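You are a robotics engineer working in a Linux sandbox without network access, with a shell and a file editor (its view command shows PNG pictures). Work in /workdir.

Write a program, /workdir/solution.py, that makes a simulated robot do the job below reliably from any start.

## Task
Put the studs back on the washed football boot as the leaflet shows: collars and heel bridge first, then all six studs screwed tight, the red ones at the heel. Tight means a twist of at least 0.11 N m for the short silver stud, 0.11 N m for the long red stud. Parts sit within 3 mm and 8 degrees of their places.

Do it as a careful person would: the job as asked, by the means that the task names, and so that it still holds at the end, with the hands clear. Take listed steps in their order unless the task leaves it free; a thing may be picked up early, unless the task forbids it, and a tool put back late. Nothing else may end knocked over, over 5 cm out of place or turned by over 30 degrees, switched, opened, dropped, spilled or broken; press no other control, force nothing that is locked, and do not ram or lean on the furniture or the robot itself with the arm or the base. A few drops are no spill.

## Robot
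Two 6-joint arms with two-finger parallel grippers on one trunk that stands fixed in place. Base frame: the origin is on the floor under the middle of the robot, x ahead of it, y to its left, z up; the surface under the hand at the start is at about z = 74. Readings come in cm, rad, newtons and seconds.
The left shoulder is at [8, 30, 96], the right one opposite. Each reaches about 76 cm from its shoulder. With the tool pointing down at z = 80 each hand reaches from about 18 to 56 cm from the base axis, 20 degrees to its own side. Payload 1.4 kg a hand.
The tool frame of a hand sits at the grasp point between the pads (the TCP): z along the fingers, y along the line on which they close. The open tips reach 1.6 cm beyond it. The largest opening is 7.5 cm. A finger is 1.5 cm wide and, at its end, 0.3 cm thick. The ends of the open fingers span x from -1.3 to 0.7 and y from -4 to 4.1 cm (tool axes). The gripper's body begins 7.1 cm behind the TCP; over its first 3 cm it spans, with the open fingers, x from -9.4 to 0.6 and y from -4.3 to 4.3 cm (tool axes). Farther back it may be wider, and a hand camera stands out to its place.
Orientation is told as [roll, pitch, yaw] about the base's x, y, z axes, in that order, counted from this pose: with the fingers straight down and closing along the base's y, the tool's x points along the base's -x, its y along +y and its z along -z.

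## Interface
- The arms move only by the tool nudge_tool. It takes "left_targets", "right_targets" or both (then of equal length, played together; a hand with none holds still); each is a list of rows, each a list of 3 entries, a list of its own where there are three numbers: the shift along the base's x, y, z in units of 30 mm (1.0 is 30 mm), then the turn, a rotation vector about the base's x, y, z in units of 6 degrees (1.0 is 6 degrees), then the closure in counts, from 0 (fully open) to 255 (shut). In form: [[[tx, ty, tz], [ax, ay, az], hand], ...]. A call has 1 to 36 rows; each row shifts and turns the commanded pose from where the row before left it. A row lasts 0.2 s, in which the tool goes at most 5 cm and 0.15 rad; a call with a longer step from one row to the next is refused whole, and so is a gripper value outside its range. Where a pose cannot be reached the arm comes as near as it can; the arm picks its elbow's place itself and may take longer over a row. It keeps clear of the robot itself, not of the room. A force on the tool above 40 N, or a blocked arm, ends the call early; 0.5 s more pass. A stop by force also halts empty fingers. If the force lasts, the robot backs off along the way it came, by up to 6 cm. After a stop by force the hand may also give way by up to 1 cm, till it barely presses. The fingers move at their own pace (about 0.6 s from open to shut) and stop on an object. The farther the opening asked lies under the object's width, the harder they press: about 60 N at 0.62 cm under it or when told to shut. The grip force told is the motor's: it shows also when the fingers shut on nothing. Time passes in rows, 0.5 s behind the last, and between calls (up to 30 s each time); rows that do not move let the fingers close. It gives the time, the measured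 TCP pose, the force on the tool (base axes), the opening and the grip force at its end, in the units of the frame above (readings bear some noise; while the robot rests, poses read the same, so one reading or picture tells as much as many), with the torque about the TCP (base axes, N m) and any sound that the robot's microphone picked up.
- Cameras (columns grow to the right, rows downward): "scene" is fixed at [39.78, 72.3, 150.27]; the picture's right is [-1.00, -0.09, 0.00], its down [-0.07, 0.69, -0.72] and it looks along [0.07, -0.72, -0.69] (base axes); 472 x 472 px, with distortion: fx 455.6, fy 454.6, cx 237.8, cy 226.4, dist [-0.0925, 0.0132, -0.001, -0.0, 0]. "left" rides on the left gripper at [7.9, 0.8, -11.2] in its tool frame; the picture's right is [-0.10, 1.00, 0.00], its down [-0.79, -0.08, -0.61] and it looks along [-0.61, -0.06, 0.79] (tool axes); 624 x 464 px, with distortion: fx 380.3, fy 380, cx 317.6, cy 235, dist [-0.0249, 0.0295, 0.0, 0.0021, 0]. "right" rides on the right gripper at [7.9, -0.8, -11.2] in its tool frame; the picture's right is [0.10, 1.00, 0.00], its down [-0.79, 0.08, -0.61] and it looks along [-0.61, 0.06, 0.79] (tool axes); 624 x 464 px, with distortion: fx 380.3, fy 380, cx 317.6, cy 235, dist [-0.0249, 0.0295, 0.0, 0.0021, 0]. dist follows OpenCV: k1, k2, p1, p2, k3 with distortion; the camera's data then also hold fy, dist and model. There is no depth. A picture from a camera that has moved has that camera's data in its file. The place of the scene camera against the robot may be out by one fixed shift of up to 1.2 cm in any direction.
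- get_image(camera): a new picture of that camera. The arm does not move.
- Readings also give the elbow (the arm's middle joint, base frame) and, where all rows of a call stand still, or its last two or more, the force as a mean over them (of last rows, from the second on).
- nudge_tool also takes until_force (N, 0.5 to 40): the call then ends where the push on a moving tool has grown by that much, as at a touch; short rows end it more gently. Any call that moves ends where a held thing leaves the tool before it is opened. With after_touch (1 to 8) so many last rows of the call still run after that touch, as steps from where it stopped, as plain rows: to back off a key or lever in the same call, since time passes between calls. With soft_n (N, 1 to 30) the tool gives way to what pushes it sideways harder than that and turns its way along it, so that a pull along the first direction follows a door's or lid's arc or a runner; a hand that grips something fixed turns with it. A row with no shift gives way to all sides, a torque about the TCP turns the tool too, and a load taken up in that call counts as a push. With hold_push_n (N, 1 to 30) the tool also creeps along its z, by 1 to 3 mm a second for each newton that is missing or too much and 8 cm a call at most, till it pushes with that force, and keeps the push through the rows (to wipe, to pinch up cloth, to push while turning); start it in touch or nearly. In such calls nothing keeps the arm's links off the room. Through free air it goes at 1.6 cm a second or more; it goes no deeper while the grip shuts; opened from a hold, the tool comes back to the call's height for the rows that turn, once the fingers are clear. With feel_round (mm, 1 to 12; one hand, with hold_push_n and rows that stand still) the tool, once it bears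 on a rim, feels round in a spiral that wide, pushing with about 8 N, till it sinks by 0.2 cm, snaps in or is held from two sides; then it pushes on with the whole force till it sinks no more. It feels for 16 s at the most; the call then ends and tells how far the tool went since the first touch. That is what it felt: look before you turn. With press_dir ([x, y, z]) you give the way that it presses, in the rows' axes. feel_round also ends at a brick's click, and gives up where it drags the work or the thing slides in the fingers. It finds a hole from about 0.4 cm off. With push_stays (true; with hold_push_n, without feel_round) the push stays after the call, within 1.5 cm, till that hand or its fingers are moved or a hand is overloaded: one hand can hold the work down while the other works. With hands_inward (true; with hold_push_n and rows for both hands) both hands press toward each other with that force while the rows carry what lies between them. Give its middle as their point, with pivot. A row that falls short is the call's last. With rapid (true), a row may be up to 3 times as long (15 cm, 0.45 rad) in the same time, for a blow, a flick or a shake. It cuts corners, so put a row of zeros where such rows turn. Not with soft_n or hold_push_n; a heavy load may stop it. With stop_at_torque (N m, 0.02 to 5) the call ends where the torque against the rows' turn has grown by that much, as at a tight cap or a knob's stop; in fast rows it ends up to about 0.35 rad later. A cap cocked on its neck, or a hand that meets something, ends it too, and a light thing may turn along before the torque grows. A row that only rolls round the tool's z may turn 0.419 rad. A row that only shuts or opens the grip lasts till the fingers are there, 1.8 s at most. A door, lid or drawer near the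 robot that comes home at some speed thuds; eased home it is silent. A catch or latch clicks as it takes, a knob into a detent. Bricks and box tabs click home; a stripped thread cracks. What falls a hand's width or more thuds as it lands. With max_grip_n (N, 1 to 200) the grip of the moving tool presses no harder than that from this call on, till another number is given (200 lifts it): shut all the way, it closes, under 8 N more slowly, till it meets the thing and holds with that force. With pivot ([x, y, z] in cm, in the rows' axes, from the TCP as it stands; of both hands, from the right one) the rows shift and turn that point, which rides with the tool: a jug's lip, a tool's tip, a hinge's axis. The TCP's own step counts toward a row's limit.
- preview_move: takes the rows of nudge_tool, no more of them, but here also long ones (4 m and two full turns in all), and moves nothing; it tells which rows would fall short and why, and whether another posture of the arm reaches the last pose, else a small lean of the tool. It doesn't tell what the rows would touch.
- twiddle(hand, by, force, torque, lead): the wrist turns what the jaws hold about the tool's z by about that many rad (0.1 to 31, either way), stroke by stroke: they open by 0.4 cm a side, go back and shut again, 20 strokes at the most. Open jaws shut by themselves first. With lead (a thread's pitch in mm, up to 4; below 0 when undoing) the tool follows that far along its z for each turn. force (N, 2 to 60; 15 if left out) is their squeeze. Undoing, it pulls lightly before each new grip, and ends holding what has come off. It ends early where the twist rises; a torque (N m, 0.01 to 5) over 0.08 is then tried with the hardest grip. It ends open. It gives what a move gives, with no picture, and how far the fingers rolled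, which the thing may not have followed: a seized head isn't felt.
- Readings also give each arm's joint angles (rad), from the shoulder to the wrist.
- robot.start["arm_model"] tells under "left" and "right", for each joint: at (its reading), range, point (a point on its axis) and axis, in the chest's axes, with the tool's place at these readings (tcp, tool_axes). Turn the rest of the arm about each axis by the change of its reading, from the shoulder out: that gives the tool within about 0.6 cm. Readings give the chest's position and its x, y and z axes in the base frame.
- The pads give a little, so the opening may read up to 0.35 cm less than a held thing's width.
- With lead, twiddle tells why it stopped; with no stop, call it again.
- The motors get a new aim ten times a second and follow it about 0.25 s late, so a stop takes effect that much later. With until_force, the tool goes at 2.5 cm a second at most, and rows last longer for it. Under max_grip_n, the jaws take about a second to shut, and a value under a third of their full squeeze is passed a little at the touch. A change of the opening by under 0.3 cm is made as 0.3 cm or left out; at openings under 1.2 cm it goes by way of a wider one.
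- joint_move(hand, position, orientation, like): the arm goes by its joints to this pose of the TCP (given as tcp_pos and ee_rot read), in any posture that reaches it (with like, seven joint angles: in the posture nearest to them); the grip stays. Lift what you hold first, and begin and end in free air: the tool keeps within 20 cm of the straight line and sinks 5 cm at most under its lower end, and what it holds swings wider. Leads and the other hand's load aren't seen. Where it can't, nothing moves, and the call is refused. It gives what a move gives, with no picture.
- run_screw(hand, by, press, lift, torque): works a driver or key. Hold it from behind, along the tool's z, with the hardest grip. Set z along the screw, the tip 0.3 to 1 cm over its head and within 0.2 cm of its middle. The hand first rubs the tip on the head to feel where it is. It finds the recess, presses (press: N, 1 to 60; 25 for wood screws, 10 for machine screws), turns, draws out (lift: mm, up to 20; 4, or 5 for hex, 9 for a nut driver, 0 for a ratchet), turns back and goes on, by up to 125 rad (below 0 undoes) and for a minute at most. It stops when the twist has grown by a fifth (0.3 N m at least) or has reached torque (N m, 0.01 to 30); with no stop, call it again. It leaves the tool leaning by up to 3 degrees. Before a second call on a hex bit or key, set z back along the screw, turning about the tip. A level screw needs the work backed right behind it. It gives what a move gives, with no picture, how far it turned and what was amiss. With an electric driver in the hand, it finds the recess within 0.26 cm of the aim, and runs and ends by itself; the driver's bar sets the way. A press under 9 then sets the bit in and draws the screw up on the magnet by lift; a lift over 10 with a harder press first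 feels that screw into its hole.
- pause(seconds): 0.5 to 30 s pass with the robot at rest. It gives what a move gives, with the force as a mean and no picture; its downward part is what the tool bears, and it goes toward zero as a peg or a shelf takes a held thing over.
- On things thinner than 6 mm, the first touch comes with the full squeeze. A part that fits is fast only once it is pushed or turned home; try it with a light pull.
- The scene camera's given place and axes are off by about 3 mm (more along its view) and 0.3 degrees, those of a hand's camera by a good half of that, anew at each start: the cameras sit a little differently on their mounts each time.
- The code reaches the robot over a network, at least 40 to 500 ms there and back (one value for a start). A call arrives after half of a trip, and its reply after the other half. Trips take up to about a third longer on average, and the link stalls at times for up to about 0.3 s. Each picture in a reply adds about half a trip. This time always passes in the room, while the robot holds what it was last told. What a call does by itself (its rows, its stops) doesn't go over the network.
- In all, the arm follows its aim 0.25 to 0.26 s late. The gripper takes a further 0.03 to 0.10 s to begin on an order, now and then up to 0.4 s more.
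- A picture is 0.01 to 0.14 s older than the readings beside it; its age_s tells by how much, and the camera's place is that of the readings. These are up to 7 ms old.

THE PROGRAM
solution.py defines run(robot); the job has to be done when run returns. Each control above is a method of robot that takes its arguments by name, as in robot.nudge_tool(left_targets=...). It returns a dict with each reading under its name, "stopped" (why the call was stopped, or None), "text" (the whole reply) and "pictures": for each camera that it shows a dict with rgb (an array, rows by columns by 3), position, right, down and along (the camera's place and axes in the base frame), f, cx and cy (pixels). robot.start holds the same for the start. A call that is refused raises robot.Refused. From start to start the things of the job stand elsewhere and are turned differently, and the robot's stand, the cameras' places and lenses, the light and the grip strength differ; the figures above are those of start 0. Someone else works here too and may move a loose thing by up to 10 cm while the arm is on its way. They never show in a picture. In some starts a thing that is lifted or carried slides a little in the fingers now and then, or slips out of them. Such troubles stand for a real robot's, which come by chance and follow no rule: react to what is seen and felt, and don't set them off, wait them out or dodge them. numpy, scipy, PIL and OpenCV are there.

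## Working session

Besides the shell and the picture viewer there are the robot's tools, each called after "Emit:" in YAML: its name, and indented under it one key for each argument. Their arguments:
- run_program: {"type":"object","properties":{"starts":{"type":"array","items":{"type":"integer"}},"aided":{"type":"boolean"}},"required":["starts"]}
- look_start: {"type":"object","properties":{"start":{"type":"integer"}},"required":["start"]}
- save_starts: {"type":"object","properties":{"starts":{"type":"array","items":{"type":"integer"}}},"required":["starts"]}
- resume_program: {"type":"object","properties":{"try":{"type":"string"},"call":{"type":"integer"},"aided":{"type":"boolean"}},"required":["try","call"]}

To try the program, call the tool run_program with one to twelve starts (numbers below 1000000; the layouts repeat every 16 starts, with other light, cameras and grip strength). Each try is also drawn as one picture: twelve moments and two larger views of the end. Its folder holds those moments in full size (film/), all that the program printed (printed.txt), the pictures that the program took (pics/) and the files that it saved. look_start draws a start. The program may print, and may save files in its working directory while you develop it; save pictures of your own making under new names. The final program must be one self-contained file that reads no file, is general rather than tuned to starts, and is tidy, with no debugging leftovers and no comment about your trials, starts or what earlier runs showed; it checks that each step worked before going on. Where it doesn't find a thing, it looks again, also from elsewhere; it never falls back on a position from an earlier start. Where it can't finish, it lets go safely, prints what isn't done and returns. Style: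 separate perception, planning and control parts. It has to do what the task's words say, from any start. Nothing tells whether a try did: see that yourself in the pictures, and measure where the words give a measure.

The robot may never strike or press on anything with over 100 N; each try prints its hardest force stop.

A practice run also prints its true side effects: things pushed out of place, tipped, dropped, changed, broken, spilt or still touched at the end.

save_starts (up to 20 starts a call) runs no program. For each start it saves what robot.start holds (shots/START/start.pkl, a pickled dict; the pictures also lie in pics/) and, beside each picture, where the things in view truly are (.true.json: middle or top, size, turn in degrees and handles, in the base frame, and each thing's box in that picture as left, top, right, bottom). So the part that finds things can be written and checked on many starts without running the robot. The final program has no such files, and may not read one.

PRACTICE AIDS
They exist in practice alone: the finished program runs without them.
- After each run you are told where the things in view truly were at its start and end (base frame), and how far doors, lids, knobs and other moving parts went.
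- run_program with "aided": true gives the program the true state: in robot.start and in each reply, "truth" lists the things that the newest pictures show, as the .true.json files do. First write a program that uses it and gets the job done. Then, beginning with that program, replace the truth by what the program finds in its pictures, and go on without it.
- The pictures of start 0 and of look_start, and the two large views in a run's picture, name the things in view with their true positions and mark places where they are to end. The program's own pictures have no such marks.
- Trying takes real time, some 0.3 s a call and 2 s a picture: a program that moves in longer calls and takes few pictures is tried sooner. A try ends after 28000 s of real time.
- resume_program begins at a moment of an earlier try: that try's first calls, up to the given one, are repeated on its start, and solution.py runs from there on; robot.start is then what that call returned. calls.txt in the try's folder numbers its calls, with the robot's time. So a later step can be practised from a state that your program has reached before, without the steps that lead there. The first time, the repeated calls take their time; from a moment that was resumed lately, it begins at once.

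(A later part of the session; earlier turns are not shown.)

```bash
cd /workdir; ls; wc -l src/*.py; cat src/h_arm.py
```

```text
dev
pics
runs
shots
solution.py
src
start0
  195 src/a_geometry.py
  123 src/b_models.py
  152 src/c_vision.py
  282 src/d_belief.py
  214 src/e_finding.py
  166 src/f_room.py
  220 src/g_planning.py
  182 src/h_arm.py
  367 src/i_skills.py
  103 src/j_job.py
 2004 total

# =============================================================================
# Control: one arm
# =============================================================================

SHUT = 255


class Mishap(Exception):
    """A step did not work."""


class Slip(Mishap):
    """What a hand held has left its fingers."""


def closure_for(width):
    return int(round(np.clip(SHUT * (1 - width / 7.5), 0, SHUT)))


def straight_path(start, end, step=2.5):
    twist = start.twist_to(end)
    count = int(max(np.linalg.norm(twist[:3]) / step, np.linalg.norm(twist[3:]) / 0.145)) + 1
    return [start.twisted(twist * k / count) for k in range(1, count + 1)]


def joint_path(model, q_start, q_end, step=3.5):
    poses = [model.forward(q_start + (q_end - q_start) * k / 12) for k in range(13)]
    twists = np.array([a.twist_to(b) for a, b in zip(poses, poses[1:])])
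    count = int(12 * max(np.linalg.norm(twists[:, :3], axis=1).max() / step,
                         np.linalg.norm(twists[:, 3:], axis=1).max() / 0.125)) + 1
    return [model.forward(q_start + (q_end - q_start) * k / count) for k in range(1, count + 1)]


class Arm:
    """Moves one tool to true poses; aim is the pose that the motors were last told."""

    def __init__(self, rig, side):
        self.rig, self.side, self.model = rig, side, ARMS[side]
        self.hand = Hand(rig.belief, side)
        self.hand.read(rig.robot.start)
        self.aim, self.closure = self.hand.reading, closure_for(self.hand.width)
        self.mount = self.hand.reading.inverse() @ Picture(rig.robot.start["pictures"][side]).told
        self.camera = Thing(rig.belief, self.mount, [0.2] * 3 + [0.002] * 3, holder=self.hand)
        self.gripper = Thing(rig.belief, Pose(), np.zeros(6), holder=self.hand)

    def play(self, aims, **options):
        """One call with aims as rows; gives why it stopped, if it did."""
        steps = [start.twist_to(end) for start, end in zip([self.aim, *aims], aims)]
        rows = [[list(step[:3] / 3), list(step[3:] / (6 * DEG)), self.closure] for step in steps]
        reply = self.rig.robot.nudge_tool(**{self.side + "_targets": rows}, **options)
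        self.rig.absorb(reply)
        self.aim = aims[-1]
        if not (reply["stopped"] or "out of reach" in reply["text"]):
            return None
        shortfall, self.aim = np.linalg.norm(self.aim.p - self.hand.reading.p), self.hand.reading
        return reply["stopped"] or ("out of reach" if shortfall > 2 else None)

    def pace(self, aim):
        """The longest step of a row; a stretched arm goes slowly, or it would ring."""
        return np.clip(0.6 * self.model.spare_reach(self.model.solve(aim)), 0.5, 4.5)

    def send(self, aims, closure=None):
        """Go through aims; where a held thing only shifts in the fingers, grip it again and go on."""
        self.closure = self.closure if closure is None else closure
        aims, shifts = [self.model.attainable(aim) for aim in aims], 0
        while aims:
            aims = [aim for leg in zip([self.aim, *aims], aims) for aim in straight_path(*leg, self.pace(leg[1]))]
            stop = self.play(aims[:36])
            if stop and "left the tool" in stop and shifts < 5:
                row = int(re.search(r"\d+", stop)[0]) if "row" in stop else len(aims[:36])
                self.play([self.aim])
                aims, shifts = aims[row - 1:], shifts + 1
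            elif stop:
                raise Mishap(f"the {self.side} arm stopped: {stop}")
            else:
                aims = aims[36:]
            if self.closure == SHUT and not self.holding:
                raise Slip(f"the {self.side} hand is empty")

    @property
    def holding(self):
        return self.closure == SHUT and self.hand.width > 0.25

    def swing(self, q, closure=None):
        self.send(joint_path(self.model, self.model.solve(self.aim), q), closure)

    def shift(self, shift, step=2.5):
        self.send(straight_path(self.aim, self.aim.shifted(shift), step))

    def open(self, width):
        self.send([self.aim], closure_for(width))

    def shut(self, force):
        self.closure = SHUT
        if self.play([self.aim], max_grip_n=force):
            self.play([self.aim])
        return self.hand.width

    def trim(self, miss):
        """Move the aim by a twist, and on through the swing joint's play."""
        lever = np.cross(UP, self.hand.pose.p - self.model.base)
        aside = miss[:3] @ lever / np.linalg.norm(lever)
        play = lever * (self.hand.slack + np.sign(aside) * self.hand.PLAY) * (abs(aside) > 0.04)
        step = np.clip(np.linalg.norm(miss[:3]) / 3, 0.35, 1.5)
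        self.send(straight_path(self.aim, self.aim.twisted(miss + np.r_[play, 0, 0, 0]), step))

    def settle(self, pose, level=0.1, height=0.15, tries=5):
        """Trim the aim till the tool rests at the pose, in spite of friction and play."""
        for k in range(tries):
            miss = self.hand.pose.twist_to(pose)
            if np.hypot(*miss[:2]) < level and abs(miss[2]) < height:
                break
            self.trim(miss * [1, 1, 1, 0.6, 0.6, 0.6] * (1 if k < 2 else 0.7))
            if np.linalg.norm(self.hand.reading.p - self.aim.p) > 2.2:
                self.relax()
                raise Mishap(f"something is in the way of the {self.side} hand")

    @property
    def ahead(self):
        return np.cross(self.hand.pose.R[:, 1], UP)

    @property
    def lag(self):
        """How far the tool stays above its aim; it grows with what the tool presses on."""
        return self.hand.reading.p[2] - self.aim.p[2]

    def lower(self, pose, free, beyond=0.4):
        """Go down toward a pose till the tool bears on something; steer only while more than free above it."""
        sunk = 1.0
        while self.lag < (0.75 if sunk < 0.1 else 1.5) and self.hand.pose.p[2] > pose.p[2] - beyond:
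            before = self.hand.pose.p
            steer = 0.7 * (pose.p - before) if before[2] - pose.p[2] > free else -0.08 * self.ahead * (self.lag > 0.3)
            self.trim(np.r_[steer[:2], -0.25, 0, 0, 0])
            sunk = before[2] - self.hand.pose.p[2]

    def wiggle(self, size):
        """Let the aim circle once, so that what bears on a rim may slip in."""
        ahead, turns = self.ahead, np.linspace(0, 3 * np.pi, 13)
        self.send([self.aim.shifted(size * (np.sin(t) * ahead + 0.7 * np.cos(t) * np.cross(UP, ahead))) for t in turns]
                  + [self.aim])

    def relax(self):
        """Take back what the aim presses by."""
        self.shift((self.hand.reading.p - self.aim.p) * 0.7)

    def rise(self):
        """Get clear of whatever is round the fingers, without spreading them or losing what they hold."""
        self.send([self.aim.shifted(3 * UP)], self.closure if self.holding else closure_for(max(self.hand.width, 1.0)))

    def let_go(self):
        self.relax()
        self.open(self.hand.width + OPEN_BY)
        self.shift(3 * UP, step=1.0)


class Rig:
    """Both arms and all cameras."""

    def __init__(self, robot):
        self.robot, self.belief = robot, Belief()
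        self.arms = [Arm(self, side) for side in SIDES]
        self.room = Room(self.belief)
        self.scene = Thing(self.belief, Picture(robot.start["pictures"]["scene"]).told, [0.7] * 3 + [0.005] * 3)

    def absorb(self, reply):
        for arm in self.arms:
            arm.hand.read(reply)

    def look(self, arm=None, reply=None):
        """A view from a hand's camera, taken once it is at rest, or from the scene camera."""
        name = arm.side if arm else "scene"
        picture = Picture((reply or self.robot.get_image(camera=name))["pictures"][name])
        if arm and np.linalg.norm(picture.told.p - (arm.hand.reading @ arm.mount).p) > 0.3:
            self.absorb(self.robot.pause(seconds=1.0))
            picture = Picture(self.robot.get_image(camera=name)["pictures"][name])
        if arm:
            arm.hand.move_to(picture.told @ arm.mount.inverse())
            arm.gripper.parts = gripper_parts(arm.hand.width)
        spheres = np.vstack([other.hand.body(other.hand.q, hand_spheres(other.hand.width))
                             for other in self.arms if other is not arm])
        return View(picture, arm.camera if arm else self.scene, self.room, [arm.gripper] if arm else [], spheres)
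```

```bash
cd /workdir; cat src/i_skills.py
```

```text
# =============================================================================
# Control: going about and looking
# =============================================================================

class Scout:
    """Takes the arms, one at a time, to where they are needed, and looks for things."""

    def __init__(self, rig):
        self.rig, self.room, self.arms = rig, rig.room, rig.arms
        self.working = None

    def ready_arms(self):
        return [arm for arm in self.arms if arm.camera in self.room.oriented]

    def lookout(self, arm, outward, reach=20, height=100, tilt=4):
        """A pose high up and close to the arm's base, turned outward from straight ahead."""
        yaw = np.sign(arm.model.base[1]) * outward * DEG
        return Pose(arm.model.base * [1, 1, 0] + reach * heading(yaw) + height * UP, tool_rotation(yaw, tilt * DEG))

    def travel(self, arm, pose, width=None):
        """Go to a pose by a clear route, with the other arm out of the way."""
        if self.working is not arm:
            self.park()
        self.working = arm
        spheres = np.vstack([hand_spheres(max(arm.hand.width, width or 0))]
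                            + [load_spheres(part) for part in self.room.held_by(arm.hand)])
        route = Planner(self.room).route(arm, pose, spheres)
        if route is None:
            raise Mishap(f"no clear way for the {arm.side} arm")
        for q in route:
            arm.swing(q, closure_for(width) if width and q is route[-1] else None)

    def park(self):
        if self.working:
            self.travel(self.working, self.lookout(self.working, 55))
        self.working = None

    def look_at(self, point, distance, arms=None, **style):
        """A view of a point from whichever hand gets the best one; None where neither does."""
        planner = Planner(self.room)
        choices = [(*planner.viewpoint(arm, point, distance, **style), arm) for arm in arms or self.arms]
        _, pose, arm = max(choices, key=lambda choice: choice[0] + 0.2 * (choice[2] is self.working and choice[0] > 0))
        if pose is None:
            return None
        self.travel(arm, pose, 7.5)
        return self.rig.look(arm)

    def overview(self):
        self.park()
        self.room.study(self.rig.look())

    def get_ready(self):
        """Find the boot, and let each hand learn its errors from it."""
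        for arm in self.arms:
            self.rig.look(arm, self.rig.robot.start).fit(arm.gripper)
        self.room.study(self.rig.look(None, self.rig.robot.start))
        for arm in self.arms:
            arm.shift(9 * UP)
            arm.swing(arm.model.solve(self.lookout(arm, 55)))
        self.overview()
        for arm, outward in itertools.product(self.arms, (-25, 0, -50, 25)):
            if not self.room.boot:
                self.travel(arm, self.lookout(arm, outward, 26, 106, 18))
                self.room.study(self.rig.look(arm))
        if not self.room.boot:
            raise Mishap("the boot is nowhere to be seen")
        for arm in reversed(self.arms):
            for turn, tilt, distance in ((0, 20, 30), (-35, 40, 24), (35, 40, 24)):
                view = self.look_at(self.room.boot.pose.apply(BOOT_MIDDLE), distance, [arm], turn=turn * DEG, tilt=tilt * DEG)
                if view:
                    view.fit(arm.gripper)
                    self.room.spot_boot(view)
                    self.room.spot_leaflet(view)
        if not self.ready_arms():
            raise Mishap("no hand gets a good look at the boot")
        self.search(lambda: self.room.block, self.room.boot.pose.apply([0, -35, 0]))

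    def search(self, found, near):
        """Look over the table, outward from a point, till what is wanted has been found; gives that."""
        self.overview()
        middle = self.room.boot.pose.apply(BOOT_MIDDLE)
        points = [point for point in box((27, 41, 55, 69), np.arange(-63, 64, 18), (TABLE_Z,))
                  if level_gap(point, middle) < 50]
        result = found()
        for point in sorted([near * [1, 1, 0] + TABLE_Z * UP, *points], key=lambda point: level_gap(point, near)):
            view = not result and self.look_at(point, 32)
            if view:
                self.room.study(view)
                result = found()
        return result

    def sight(self, part, arm):
        """Look at where a part should be; tells whether it is still there."""
        place = part.holder.pose.apply([0, 0, BLOCK_HEIGHT + 0.5]) if part.holder else part.middle
        view = self.look_at(place, 27, [arm])
        if not view:
            return True
        self.room.spot_block(view)
        if not part.holder:
            self.room.spot_parts(view)
        if not (part in self.room.parts and self.room.refit(view, part, np.pi)):
            self.room.forget(part)
            self.room.dismissed.append((part.kind, place))
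            return False
        closer = lying(part.pose) and self.look_at(part.middle, 18, [arm])
        if closer:
            self.room.refit(closer, part, np.pi)
        return True

    def confirm(self, part, place):
        """Look from several sides whether a collar or the bridge sits at a place on the boot."""
        views = (self.look_at(part.middle, 20, self.ready_arms(), turn=turn * DEG, tilt=25 * DEG) for turn in (-40, 0, 40))
        return any(view and self.room.sits_at(view, part, place) for view in views)

    def inspect(self):
        """Look over the sole, and forget the parts that are no longer where they were put."""
        doubtful = [part for part in self.room.held_by(self.room.boot) if part.parts[0][0].hue]
        for turn in (0, -40, 40):
            if doubtful:
                place = np.mean([part.middle for part in doubtful], axis=0)
                view = self.look_at(place, 26, self.ready_arms(), turn=turn * DEG)
                shares = self.room.fit_boot(view or self.rig.look())
                doubtful = [part for part in doubtful if not shares[part]]
        for part in doubtful:
            self.room.forget(part)


# =============================================================================
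# Control: taking, seating and screwing
# =============================================================================

CARRY_FORCE = 35
SCREW_FORCE = 30
SCREW_HEIGHT = 1.25             # of the fingers' ends above the pad
FREE_TURNS, MOST_TURNS = 5, 11  # before a stud can be tight, and after which it must be
STUD_START = 1.5                # of a stud's head above the pad, before it is turned
PULL = 2.0                      # an aim this far above the tool pulls with about 6 N
SET_DOWN_GAP = 0.4              # from here a part is lowered onto the table by feel


class Fitter:
    def __init__(self, scout):
        self.scout, self.rig, self.room = scout, scout.rig, scout.room

    def take(self, arm, part, grip):
        _, tool, way = Planner(self.room, part).stance(arm, part.kind, part.pose, grip, taking=True)
        if tool is None:
            raise Mishap(f"the {part.kind} is out of reach")
        offset = part.pose.inverse() @ tool

        def over(height):
            return (part.pose @ offset).shifted(height * way)

        self.scout.travel(arm, over(3.5), grip.width + OPEN_BY)
        if not self.room.refit(self.rig.look(arm), part):
            self.room.forget(part)
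            raise Mishap(f"the {part.kind} is not where it was")
        arm.settle(over(1.9), 0.3, 0.5)
        arm.settle(over(0.6), 0.25, 0.4)
        self.room.refit(self.rig.look(arm), part, 8 * DEG)
        arm.settle(over(0))
        width = arm.shut(CARRY_FORCE)
        if abs(width - grip.width) > 0.4:
            self.room.forget(part)
            raise Mishap(f"the fingers missed the {part.kind}")
        doubt = [0.15 if lying(part.pose) else 0.05, 0.02, 0.05, 0.01, 0.02, 0.01]
        part.hand_to(arm.hand)
        R = rot_exp(np.cross(part.local.R @ offset.R[:, 1], [0, 1, 0])) @ part.local.R
        part.put(Pose(part.local.p * [1, 0, 1] - R @ offset.p * [0, 1, 0], R), doubt, arm.hand)
        arm.shift(2.5 * way, step=0.6)

    def check_hold(self, arm, part):
        """Look where the hand is, whether it still holds a part, and whether that has slid."""
        if arm.hand.width < 0.8:
            raise Slip(f"the {part.kind} has slipped out")
        view = self.rig.look(arm)
        self.room.fit_boot(view)
        self.room.refit_held(view, part)

    def bring(self, arm, part, goal, clearance):
        """Hold a part just above its goal, given as a function; gives the tool's pose for a shift from that goal."""
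        grip = Grip(part.local.inverse(), arm.hand.width, 0)
        tool = Planner(self.room).stance(arm, part.kind, goal(), grip).tool
        if tool is None:
            raise Mishap(f"the place for the {part.kind} is out of reach")
        turn = rot_z(bearing((goal().inverse() @ tool @ part.local).R[:, 0]))

        def over(shift):
            return (goal() @ Pose(R=turn)).shifted(shift) @ part.local.inverse()

        self.scout.travel(arm, over((clearance + 3) * UP))
        self.check_hold(arm, part)
        arm.settle(over((clearance + 0.8) * UP), 0.2, 0.3)
        self.check_hold(arm, part)
        return over

    def press_home(self, arm, part, over, clearance, askew=False):
        """Lower a part onto its goal; where it is askew or lands on a rim, wiggle it, and then try beside it."""
        def is_home(within):
            self.check_hold(arm, part)
            return arm.hand.pose.p[2] - over(shift).p[2] < within

        for forward, left in ((0, 0), (-0.3, 0), (0.3, 0), (0, 0.25), (0, -0.25), (-0.6, 0), (0.6, 0)):
            shift = forward * arm.ahead + left * np.cross(UP, arm.ahead)
            arm.settle(over(shift + (clearance + 0.4) * UP), 0.1, 0.3)
            arm.lower(over(shift), clearance + 0.1)
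            if is_home(0.2) and not askew:
                return
            arm.wiggle(0.4)
            arm.lower(over(shift), 9)
            if is_home(0.3):
                return
            arm.relax()
            arm.shift(0.8 * UP)
        raise Mishap(f"the {part.kind} does not go home")

    def set_down(self, arm, part, spot):
        over = self.bring(arm, part, lambda: spot.shifted(SET_DOWN_GAP * UP), 0.0)
        arm.lower(over(-SET_DOWN_GAP * UP), 0.3, beyond=1.0)
        part.rest(part.pose.p, bearing(spot.R[:, 1]) - np.pi / 2, 0.4)
        arm.let_go()

    def free_hand(self, arm):
        """Get a hand empty and into free air; what it still holds is laid on the table."""
        if not arm.holding:
            for part in self.room.held_by(arm.hand):
                self.room.forget(part)
        elif not self.room.held_by(arm.hand):
            arm.open(arm.hand.width + OPEN_BY)
        arm.rise()
        for part in self.room.held_by(arm.hand):
            planner, grip = Planner(self.room), Grip(part.local.inverse(), arm.hand.width, 0)
            spots = list(planner.free_spots(part.kind))
            if part.kind in STUD_FACETS:
                spots += [Pose([*spot.p[:2], TABLE_Z + SHANK_LENGTH]) for spot in spots[::12]]
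            scores = [planner.stance(arm, part.kind, spot.shifted(SET_DOWN_GAP * UP), grip).score for spot in spots]
            self.set_down(arm, part, spots[np.argmax(scores)])

    @contextlib.contextmanager
    def may_drop_in(self, part, place):
        """Go on where a part slips out right over its place; the next check tells whether it has landed there."""
        try:
            yield
        except Slip:
            if level_gap(part.pose.p, self.room.boot.pose.apply(place.p)) > 1:
                raise

    def seat(self, arm, part, place):
        """Put a collar or the bridge on its sockets."""
        boot = self.room.boot
        with self.may_drop_in(part, place):
            self.press_home(arm, part, self.bring(arm, part, lambda: boot.pose @ place, 0.5), 0.5)
        part.put(place, SEATED, boot)
        arm.let_go()
        at_once = part.kind == "collar" and self.room.sits_at(self.rig.look(arm), part, place)
        if not (at_once or self.scout.confirm(part, place)):
            self.room.forget(part)
            raise Mishap(f"the {part.kind} does not sit right")

    def catches(self, arm, part, axis):
        """Give a stud a first twist, and try with a light pull whether its thread has caught."""
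        arm.relax()
        arm.shift(-0.25 * UP)
        offset = arm.aim.p - arm.hand.reading_for(arm.hand.pose).p
        aims = [arm.hand.reading_for(pose).shifted(offset) for pose in Planner(self.room, part).first_twist(arm, axis)]
        arm.send(aims)
        height = arm.hand.reading.p[2]
        arm.shift((arm.lag + PULL) * UP, step=1.0)
        caught = arm.hand.reading.p[2] - height < 0.55
        if not caught:
            arm.send([aim.shifted(PULL * UP) for aim in reversed(aims)])
        return caught

    def engage(self, arm, part, place):
        """Set a stud into its socket so that its thread catches."""
        boot = self.room.boot
        over = self.bring(arm, part, lambda: boot.pose @ place, 0.6)
        for attempt in range(4):
            self.press_home(arm, part, over, 0.6, askew=attempt > 0)
            held = part.local
            part.put(place, STARTED, boot)
            if self.catches(arm, part, boot.pose.apply(place.p)):
                return
            part.put(held, [0.1, 0.02, 0.1, 0.01, 0.05, 0.01], arm.hand)
        raise Mishap(f"the thread of the {part.kind} does not catch")

    def start_stud(self, arm, part, place):
        with self.may_drop_in(part, place):
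            self.engage(arm, part, place)
        part.put(place, STARTED, self.room.boot)
        arm.let_go()


class Wrench:
    """Screws a started stud down, stroke by stroke, with the tilted hand swinging round the stud's axis."""

    def __init__(self, scout, part, socket):
        self.scout, self.rig, self.room, self.part, self.socket = scout, scout.rig, scout.room, part, socket
        planner, point = Planner(self.room, part), self.room.boot.pose.apply(socket) + SCREW_HEIGHT * UP
        choices = [(*planner.sweep(arm, point, SCREW_OPENING), arm) for arm in scout.ready_arms()]
        _, self.tilt, self.first, self.last, self.arm = max(
            choices, key=lambda choice: choice[0] * (1.1 if choice[4] is scout.working else 1))
        if self.tilt is None:
            raise Mishap(f"there is no room to turn the {part.kind}")

    def at(self, yaw, lift=0.0):
        return pinch(self.room.boot.pose.apply(self.socket) + (SCREW_HEIGHT + lift) * UP, yaw, self.tilt)

    def arc(self, end, trim):
        """Swing to a yaw, while the aim's offset from the stud changes evenly to the trim."""
        hand = self.arm.hand
        start = end + wrap(bearing(self.arm.ahead) - end)
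        offset = self.arm.aim.p - hand.reading_for(self.at(start)).p
        shares = np.linspace(0, 1, int(abs(end - start) / (7.6 * DEG)) + 2)[1:]
        self.arm.send([hand.reading_for(self.at(start + share * (end - start))).shifted(offset + share * (trim - offset))
                       for share in shares])

    def look(self):
        self.room.fit_boot(self.rig.look(self.arm))

    def grip(self):
        """Shut the jaws on the head, at another height where they meet the dome or the collar."""
        for lift in (0, -0.1, 0.1, -0.2, 0.2):
            self.arm.settle(self.at(self.first, lift), 0.22, 0.18)
            if 1.2 < self.arm.shut(SCREW_FORCE) < 1.6:
                return
            self.arm.open(SCREW_OPENING)
            self.look()
        self.room.forget(self.part)
        raise Mishap(f"the {self.part.kind} does not stand in its socket")

    def stroke(self, steps):
        """Turn the head; gives how often its corners forced the jaws apart."""
        widths = [self.arm.hand.width]
        try:
            for yaw in np.linspace(self.first, self.last, steps + 1)[1:]:
                self.arc(yaw, -0.15 * UP)
                widths.append(self.arm.hand.width)
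        except Slip:
            self.arm.rise()
        self.arm.open(SCREW_OPENING)
        return len(find_peaks([*widths, 0], height=1.37, prominence=0.085)[0])

    def tighten(self):
        """Go on till the head stays put under the jaws, which takes about twice the twist that is asked."""
        arm, span = self.arm, self.first - self.last
        self.scout.travel(arm, self.at(self.last, 3.5), SCREW_OPENING)
        self.look()
        self.arc(self.first, 3.5 * UP)
        self.look()
        arm.settle(self.at(self.first, 0.6), 0.2, 0.3)
        rides, trim = 0, -0.2 * UP
        for count in range(int(MOST_TURNS * 2 * np.pi / span)):
            if count % 6 == 0:
                self.look()
            self.grip()
            running = count * span < FREE_TURNS * 2 * np.pi
            rides += self.stroke(1 if running else int(span / (20 * DEG) + 0.5)) * (not running)
            if rides >= 2:
                arm.shift(3 * UP, step=1.0)
                self.part.put(Pose(self.socket + COLLAR_HEIGHT * UP), [0.03, 0.03, 0.05, 0, 0, 0], self.room.boot)
                self.part.tight = True
                return
            self.arc(self.first, trim)
            trim = np.clip(trim + 0.6 * (self.at(self.first).p - arm.hand.pose.p), -0.8, 0.8)
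        raise Mishap(f"the {self.part.kind} does not get tight")
```

```bash
cd /workdir; cat src/j_job.py; cat src/f_room.py; cat dev/scan.sh; cat dev/build.sh
```

```text
# =============================================================================
# The job
# =============================================================================

Step = namedtuple("Step", "kind socket")
FAR_ROW_FIRST = SOCKETS[[4, 2, 5, 3]]
STAGES = [[Step("collar", socket) for socket in FAR_ROW_FIRST] + [Step("bridge", np.zeros(3))],
          [Step("silver stud", socket) for socket in FAR_ROW_FIRST] + [Step("red stud", socket) for socket in SOCKETS[:2]]]
ATTEMPTS = 6


class Job:
    def __init__(self, robot):
        self.rig = Rig(robot)
        self.room, self.scout = self.rig.room, Scout(self.rig)
        self.fitter = Fitter(self.scout)

    def is_done(self, step):
        part = self.room.boot and self.room.fitted(*step)
        return bool(part) and (part.tight or step.kind not in STUD_FACETS)

    def choose(self, parts, place):
        """The best next transfer of one of these parts toward a place on the boot, or None."""
        arms, goal = self.scout.ready_arms(), self.room.boot.pose @ place
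        transfers = (Planner(self.room, part).transfer(arms, part, part.pose, goal, 0.15) for part in parts)
        direct = max(filter(None, transfers), key=lambda it: it.score + 0.1 * (it.arm is self.scout.working), default=None)
        if direct and direct.score > 0.5:
            return direct
        detour = next(filter(None, (Planner(self.room, part).detour(arms, part, goal) for part in parts)), None)
        return detour if detour and (not direct or detour.score > direct.score + 0.25) else direct

    def fetch(self, kind, place):
        """Get a part into a hand, with a grip that can bring it to its place on the boot."""
        def best():
            return self.choose(self.room.loose(kind), place)

        near = self.room.boot.pose.apply(BOOT_MIDDLE)
        for _ in range(10):
            near = next((part.pose.p for part in self.room.loose(kind)), near)
            transfer = best() or self.scout.search(best, near)
            if not transfer:
                raise Mishap(f"no {kind} is to be seen within reach")
            near = transfer.part.pose.p
            transfer = self.scout.sight(transfer.part, transfer.arm) and self.choose([transfer.part], place)
            if transfer:
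                _, arm, part, grip, goal = transfer
                self.fitter.take(arm, part, grip)
                if not on_table(goal):
                    return arm, part
                self.fitter.set_down(arm, part, goal)
        raise Mishap(f"no {kind} could be taken")

    def do(self, step):
        kind, socket = step
        if kind not in STUD_FACETS:
            self.fitter.seat(*self.fetch(kind, Pose(socket)), Pose(socket))
            return
        if not self.room.fitted(kind, socket):
            place = Pose(socket + STUD_START * UP)
            self.fitter.start_stud(*self.fetch(kind, place), place)
        Wrench(self.scout, self.room.fitted(kind, socket), socket).tighten()

    def recover(self):
        if self.scout.working:
            self.fitter.free_hand(self.scout.working)
        self.scout.park()
        self.room.forget_table()
        self.scout.overview()

    def persist(self, action, *details):
        """Try an action till it works, recovering from each mishap; tells whether it did."""
        for attempt in range(ATTEMPTS):
            try:
                if attempt:
                    self.recover()
                action(*details)
                return True
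            except (Mishap, self.rig.robot.Refused) as mishap:
                print(f"Trouble: {mishap}.")
        return False

    def complete(self, stage):
        """Do a stage's steps and look the result over; tells whether all is in place."""
        for _ in range(2):
            self.room.forget_table()
            if not all(self.is_done(step) or self.persist(self.do, step) for step in stage):
                return False
            self.persist(self.scout.inspect)
            if all(map(self.is_done, stage)):
                return True
        return False

    def work(self):
        finished = (self.scout.ready_arms() or self.persist(self.scout.get_ready)) and all(map(self.complete, STAGES))
        self.persist(self.scout.park if finished else self.recover)
        left = Counter(step.kind for stage in STAGES for step in stage if not self.is_done(step))
        if left:
            print("Not done:", ", ".join(f"{count} x {kind}" for kind, count in left.items()))


def run(robot):
    Job(robot).work()

# =============================================================================
# Perception: what stands where
# =============================================================================

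SEATED = [0.03, 0.03, 0.02, 0, 0, 0]        # how well a part's place is known once it is home
STARTED = [0.03, 0.03, 0.2, 0, 0, 0]        # and a stud's while it is being screwed down


class Part(Thing):
    """A collar, bridge or stud; its holder is a hand, the block, the boot, or None on the table."""

    def __init__(self, belief, kind, pose, spread, holder=None):
        super().__init__(belief, pose, spread, SHAPES[kind], holder)
        self.kind, self.tight = kind, False

    def put(self, pose, spread, holder=None):
        super().put(pose, spread, holder)
        self.parts = (HELD_SHAPES if isinstance(holder, Hand) else SHAPES)[self.kind]

    def rest(self, place, yaw, spread):
        """It lies on the table, at about this place."""
        self.put(resting(self.kind, place, yaw), [spread, spread, 0, 0, 0, 0.15 * (self.kind == "bridge")])

    @property
    def middle(self):
        return self.pose.apply(self.parts[-1][0].middle)


class Room:
    """All that has been found so far."""

    def __init__(self, belief):
        self.belief = belief
        self.platform = Thing(belief, Pose(), np.zeros(6), [(PLATFORM, Pose())])
        self.boot = self.leaflet = self.block = None
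        self.leaflet_score, self.parts, self.oriented, self.dismissed = 0.0, [], set(), []

    def things(self):
        return [thing for thing in (self.platform, self.boot, self.leaflet, self.block) if thing] + self.parts

    def held_by(self, holder):
        return [part for part in self.parts if part.holder is holder]

    def loose(self, kind):
        return [part for part in self.parts if part.kind == kind and part.holder in (None, self.block)]

    def fitted(self, kind, socket):
        """The part of this kind that is on a socket of the boot, or None."""
        return next((part for part in self.held_by(self.boot)
                     if part.kind == kind and level_gap(part.local.p, socket) < 1), None)

    def forget(self, part):
        self.parts = [other for other in self.parts if other is not part]

    def forget_table(self):
        self.parts, self.dismissed = [part for part in self.parts if part.holder], []

    def study(self, view):
        """Take in whatever a wide view shows."""
        self.spot_boot(view)
        if self.boot:
            self.spot_leaflet(view)
            self.spot_block(view)
            self.spot_parts(view)

    def spot_boot(self, view):
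        """Find the boot by its sockets, or, once a camera has done so, follow their outlines."""
        if view.camera in self.oriented:
            self.fit_boot(view)
            return
        found = find_sockets(view)
        if not found:
            return
        pose, numbers, pixels = found
        boot = self.boot or Thing(self.belief, pose, [5, 5, 0.2, 0, 0, 0.2],
                                  [(BOSS, Pose(socket)) for socket in SOCKETS] + [(BOOT, Pose())])
        prior = self.belief.state
        view.tie(boot, SOCKETS[numbers] + BOSS.middle, pixels)
        if sum(share > 0.5 for share in view.fit(boot)[boot]) < 3:
            self.belief.restore(prior)
        else:
            self.boot = boot
            self.oriented.add(view.camera)

    def fit_boot(self, view, *others):
        return view.fit(self.boot, *self.held_by(self.boot), *others)

    def spot_leaflet(self, view):
        if self.leaflet_score < 0.9 or view.camera.holder is None:
            pose, score = find_leaflet(view, self.boot.pose.apply(BOOT_MIDDLE), [self.boot])
            if score > np.clip(self.leaflet_score, 0.7, 0.9):
                self.leaflet, self.leaflet_score = Thing(self.belief, pose, np.zeros(6), [(LEAFLET, Pose())]), score

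    def spot_block(self, view):
        pose = find_block(view, self.boot.pose.apply(BOOT_MIDDLE), 50, [self.platform, self.boot, self.leaflet])
        if not pose:
            return False
        if not (self.block and level_gap(pose.p, self.block.pose.p) < 2.5 and view.fit(self.block)[self.block]):
            self.parts = [part for part in self.parts if not self.block or part.holder is not self.block]
            self.block = Thing(self.belief, pose, [1, 1, 0, 0, 0, 0.12], [(BLOCK, Pose())])
            if not view.fit(self.block)[self.block]:
                return False
        self.read_holes(view)
        return True

    def read_holes(self, view):
        """Note which kind of stud stands in each of the block's holes."""
        free = view.free([self.platform, self.boot, self.leaflet])
        for hole in BLOCK_HOLES:
            kind = stud_at(view, free, self.block.pose.apply(hole))
            known = [part for part in self.held_by(self.block) if level_gap(part.local.p, hole) < 1]
            if kind and [part.kind for part in known] != [kind]:
                self.parts = [part for part in self.parts if part not in known]
                if kind in SHAPES:
                    self.parts.append(Part(self.belief, kind, Pose(hole), [0.03] * 3 + [0] * 3, self.block))

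    def is_plausible(self, sighting):
        """Not where it was dismissed, no glint on the bridge, and of a kind that the boot still lacks."""
        rings = [("silver stud", ring.p) for bridge in self.loose("bridge") for _, ring in bridge.solids()]
        return (sum(part.kind == sighting.kind for part in self.held_by(self.boot)) < KIT[sighting.kind]
                and not any(kind == sighting.kind and level_gap(place, sighting.place) < 1.5 for kind, place in self.dismissed + rings))

    def spot_parts(self, view):
        """Note the parts that lie on the table."""
        covers = [thing for thing in self.things() if thing not in self.held_by(None)]
        seen = []
        for sighting in filter(self.is_plausible, find_parts(view, self.boot.pose.apply(BOOT_MIDDLE), 56, covers)):
            known = [part for part in self.held_by(None) if part.kind == sighting.kind and part not in seen
                     and level_gap(part.pose.p, sighting.place) < 3.5]
            part = min(known, key=lambda part: level_gap(part.pose.p, sighting.place), default=None)
            if not part:
                part = Part(self.belief, sighting.kind, Pose(), np.zeros(6))
                self.parts.append(part)
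            part.rest(sighting.place, sighting.bearing, 0.6)
            seen.append(part)

    def sits_at(self, view, part, place):
        """Whether a collar or the bridge shows at a place on the boot; a miss along the line of sight tells nothing."""
        part.put(place, [0.3] * 3 + [0.02] * 3, self.boot)
        shows = bool(self.fit_boot(view)[part])
        centres = np.array([offset.apply(shape.middle) for shape, offset in part.parts])
        seen, wanted = part.pose.apply(centres), (self.boot.pose @ place).apply(centres)
        sight = seen - view.camera.pose.p
        part.put(place, SEATED, self.boot)
        return shows and np.all(np.linalg.norm(np.cross(seen - wanted, sight), axis=1) < 0.27 * np.linalg.norm(sight, axis=1))

    def refit_held(self, view, part):
        """Follow a part that has slid in the fingers, which it does mostly downward."""
        if view.agreement(part) < 0.5:
            down = part.holder.pose.R[2] * [-1, 0, -1]
            spread = np.array([0.1, 0.02, 0.1, 0.01, 0.06, 0.01]) * (0.25 if part.kind in STUD_FACETS else 1)
            view.fit_widely([part], part.slot, spread, np.r_[0.3 * down, 0, 0, 0])

    def refit(self, view, part, doubt=20 * DEG):
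        """Fit a resting part, whose heading may be out by the doubt; tells whether it is there."""
        if part.holder or part.kind not in STUD_FACETS:
            things = [part.holder, *self.held_by(part.holder)] if part.holder else [part]
            return any(view.fit(*things).values()) or view.fit_widely(things, view.camera.holder.drift, 6 * Hand.DRIFT)
        yaws = bearing(part.pose.R[:, 2]) + np.arange(-doubt, doubt, 8 * DEG)
        score, yaw, pixel = match_stud(view, part.kind, part.pose.apply(HEX_MIDDLE), yaws)
        there = score > 0.2 + 0.03 * doubt          # the more headings are tried, the better a chance match gets
        if there:
            part.nominal = part.nominal.turned(rot_z(yaw - bearing(part.pose.R[:, 2])), part.nominal.apply(HEX_MIDDLE))
            view.tie(part, [HEX_MIDDLE], pixel, noise=1.5)
        return there
#!/bin/bash
for d in /workdir/runs/$1*; do t=$d/trace.txt
echo "$(basename $d) lowers $(grep -c lowered $t) nocatch $(grep -c 'catches False' $t) ejected $(grep 'MISHAP.*hand is empty' $t | grep -c '|') shift $(grep 'STOP.*left the tool' $t | grep -vc 'w 0\.[01]') reach $(grep -c 'STOP out of reach' $t) force $(grep STOP $t | grep -vc 'left the tool\|out of reach') badgrip $(grep ' shut' $t | awk '$NF<1.0' | wc -l) refitF $(grep -c 'refit False' $t) $(grep MISHAP $t | grep -v 'empty.*|' | sed 's/MISHAP //' | cut -c1-45 | tr '\n' ';')"
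done
#!/bin/bash
cd /workdir; cat src/[a-y]_*.py dev/harness.py "dev/$1" > solution.py; python -c "import ast;ast.parse(open('/workdir/solution.py').read())"
```

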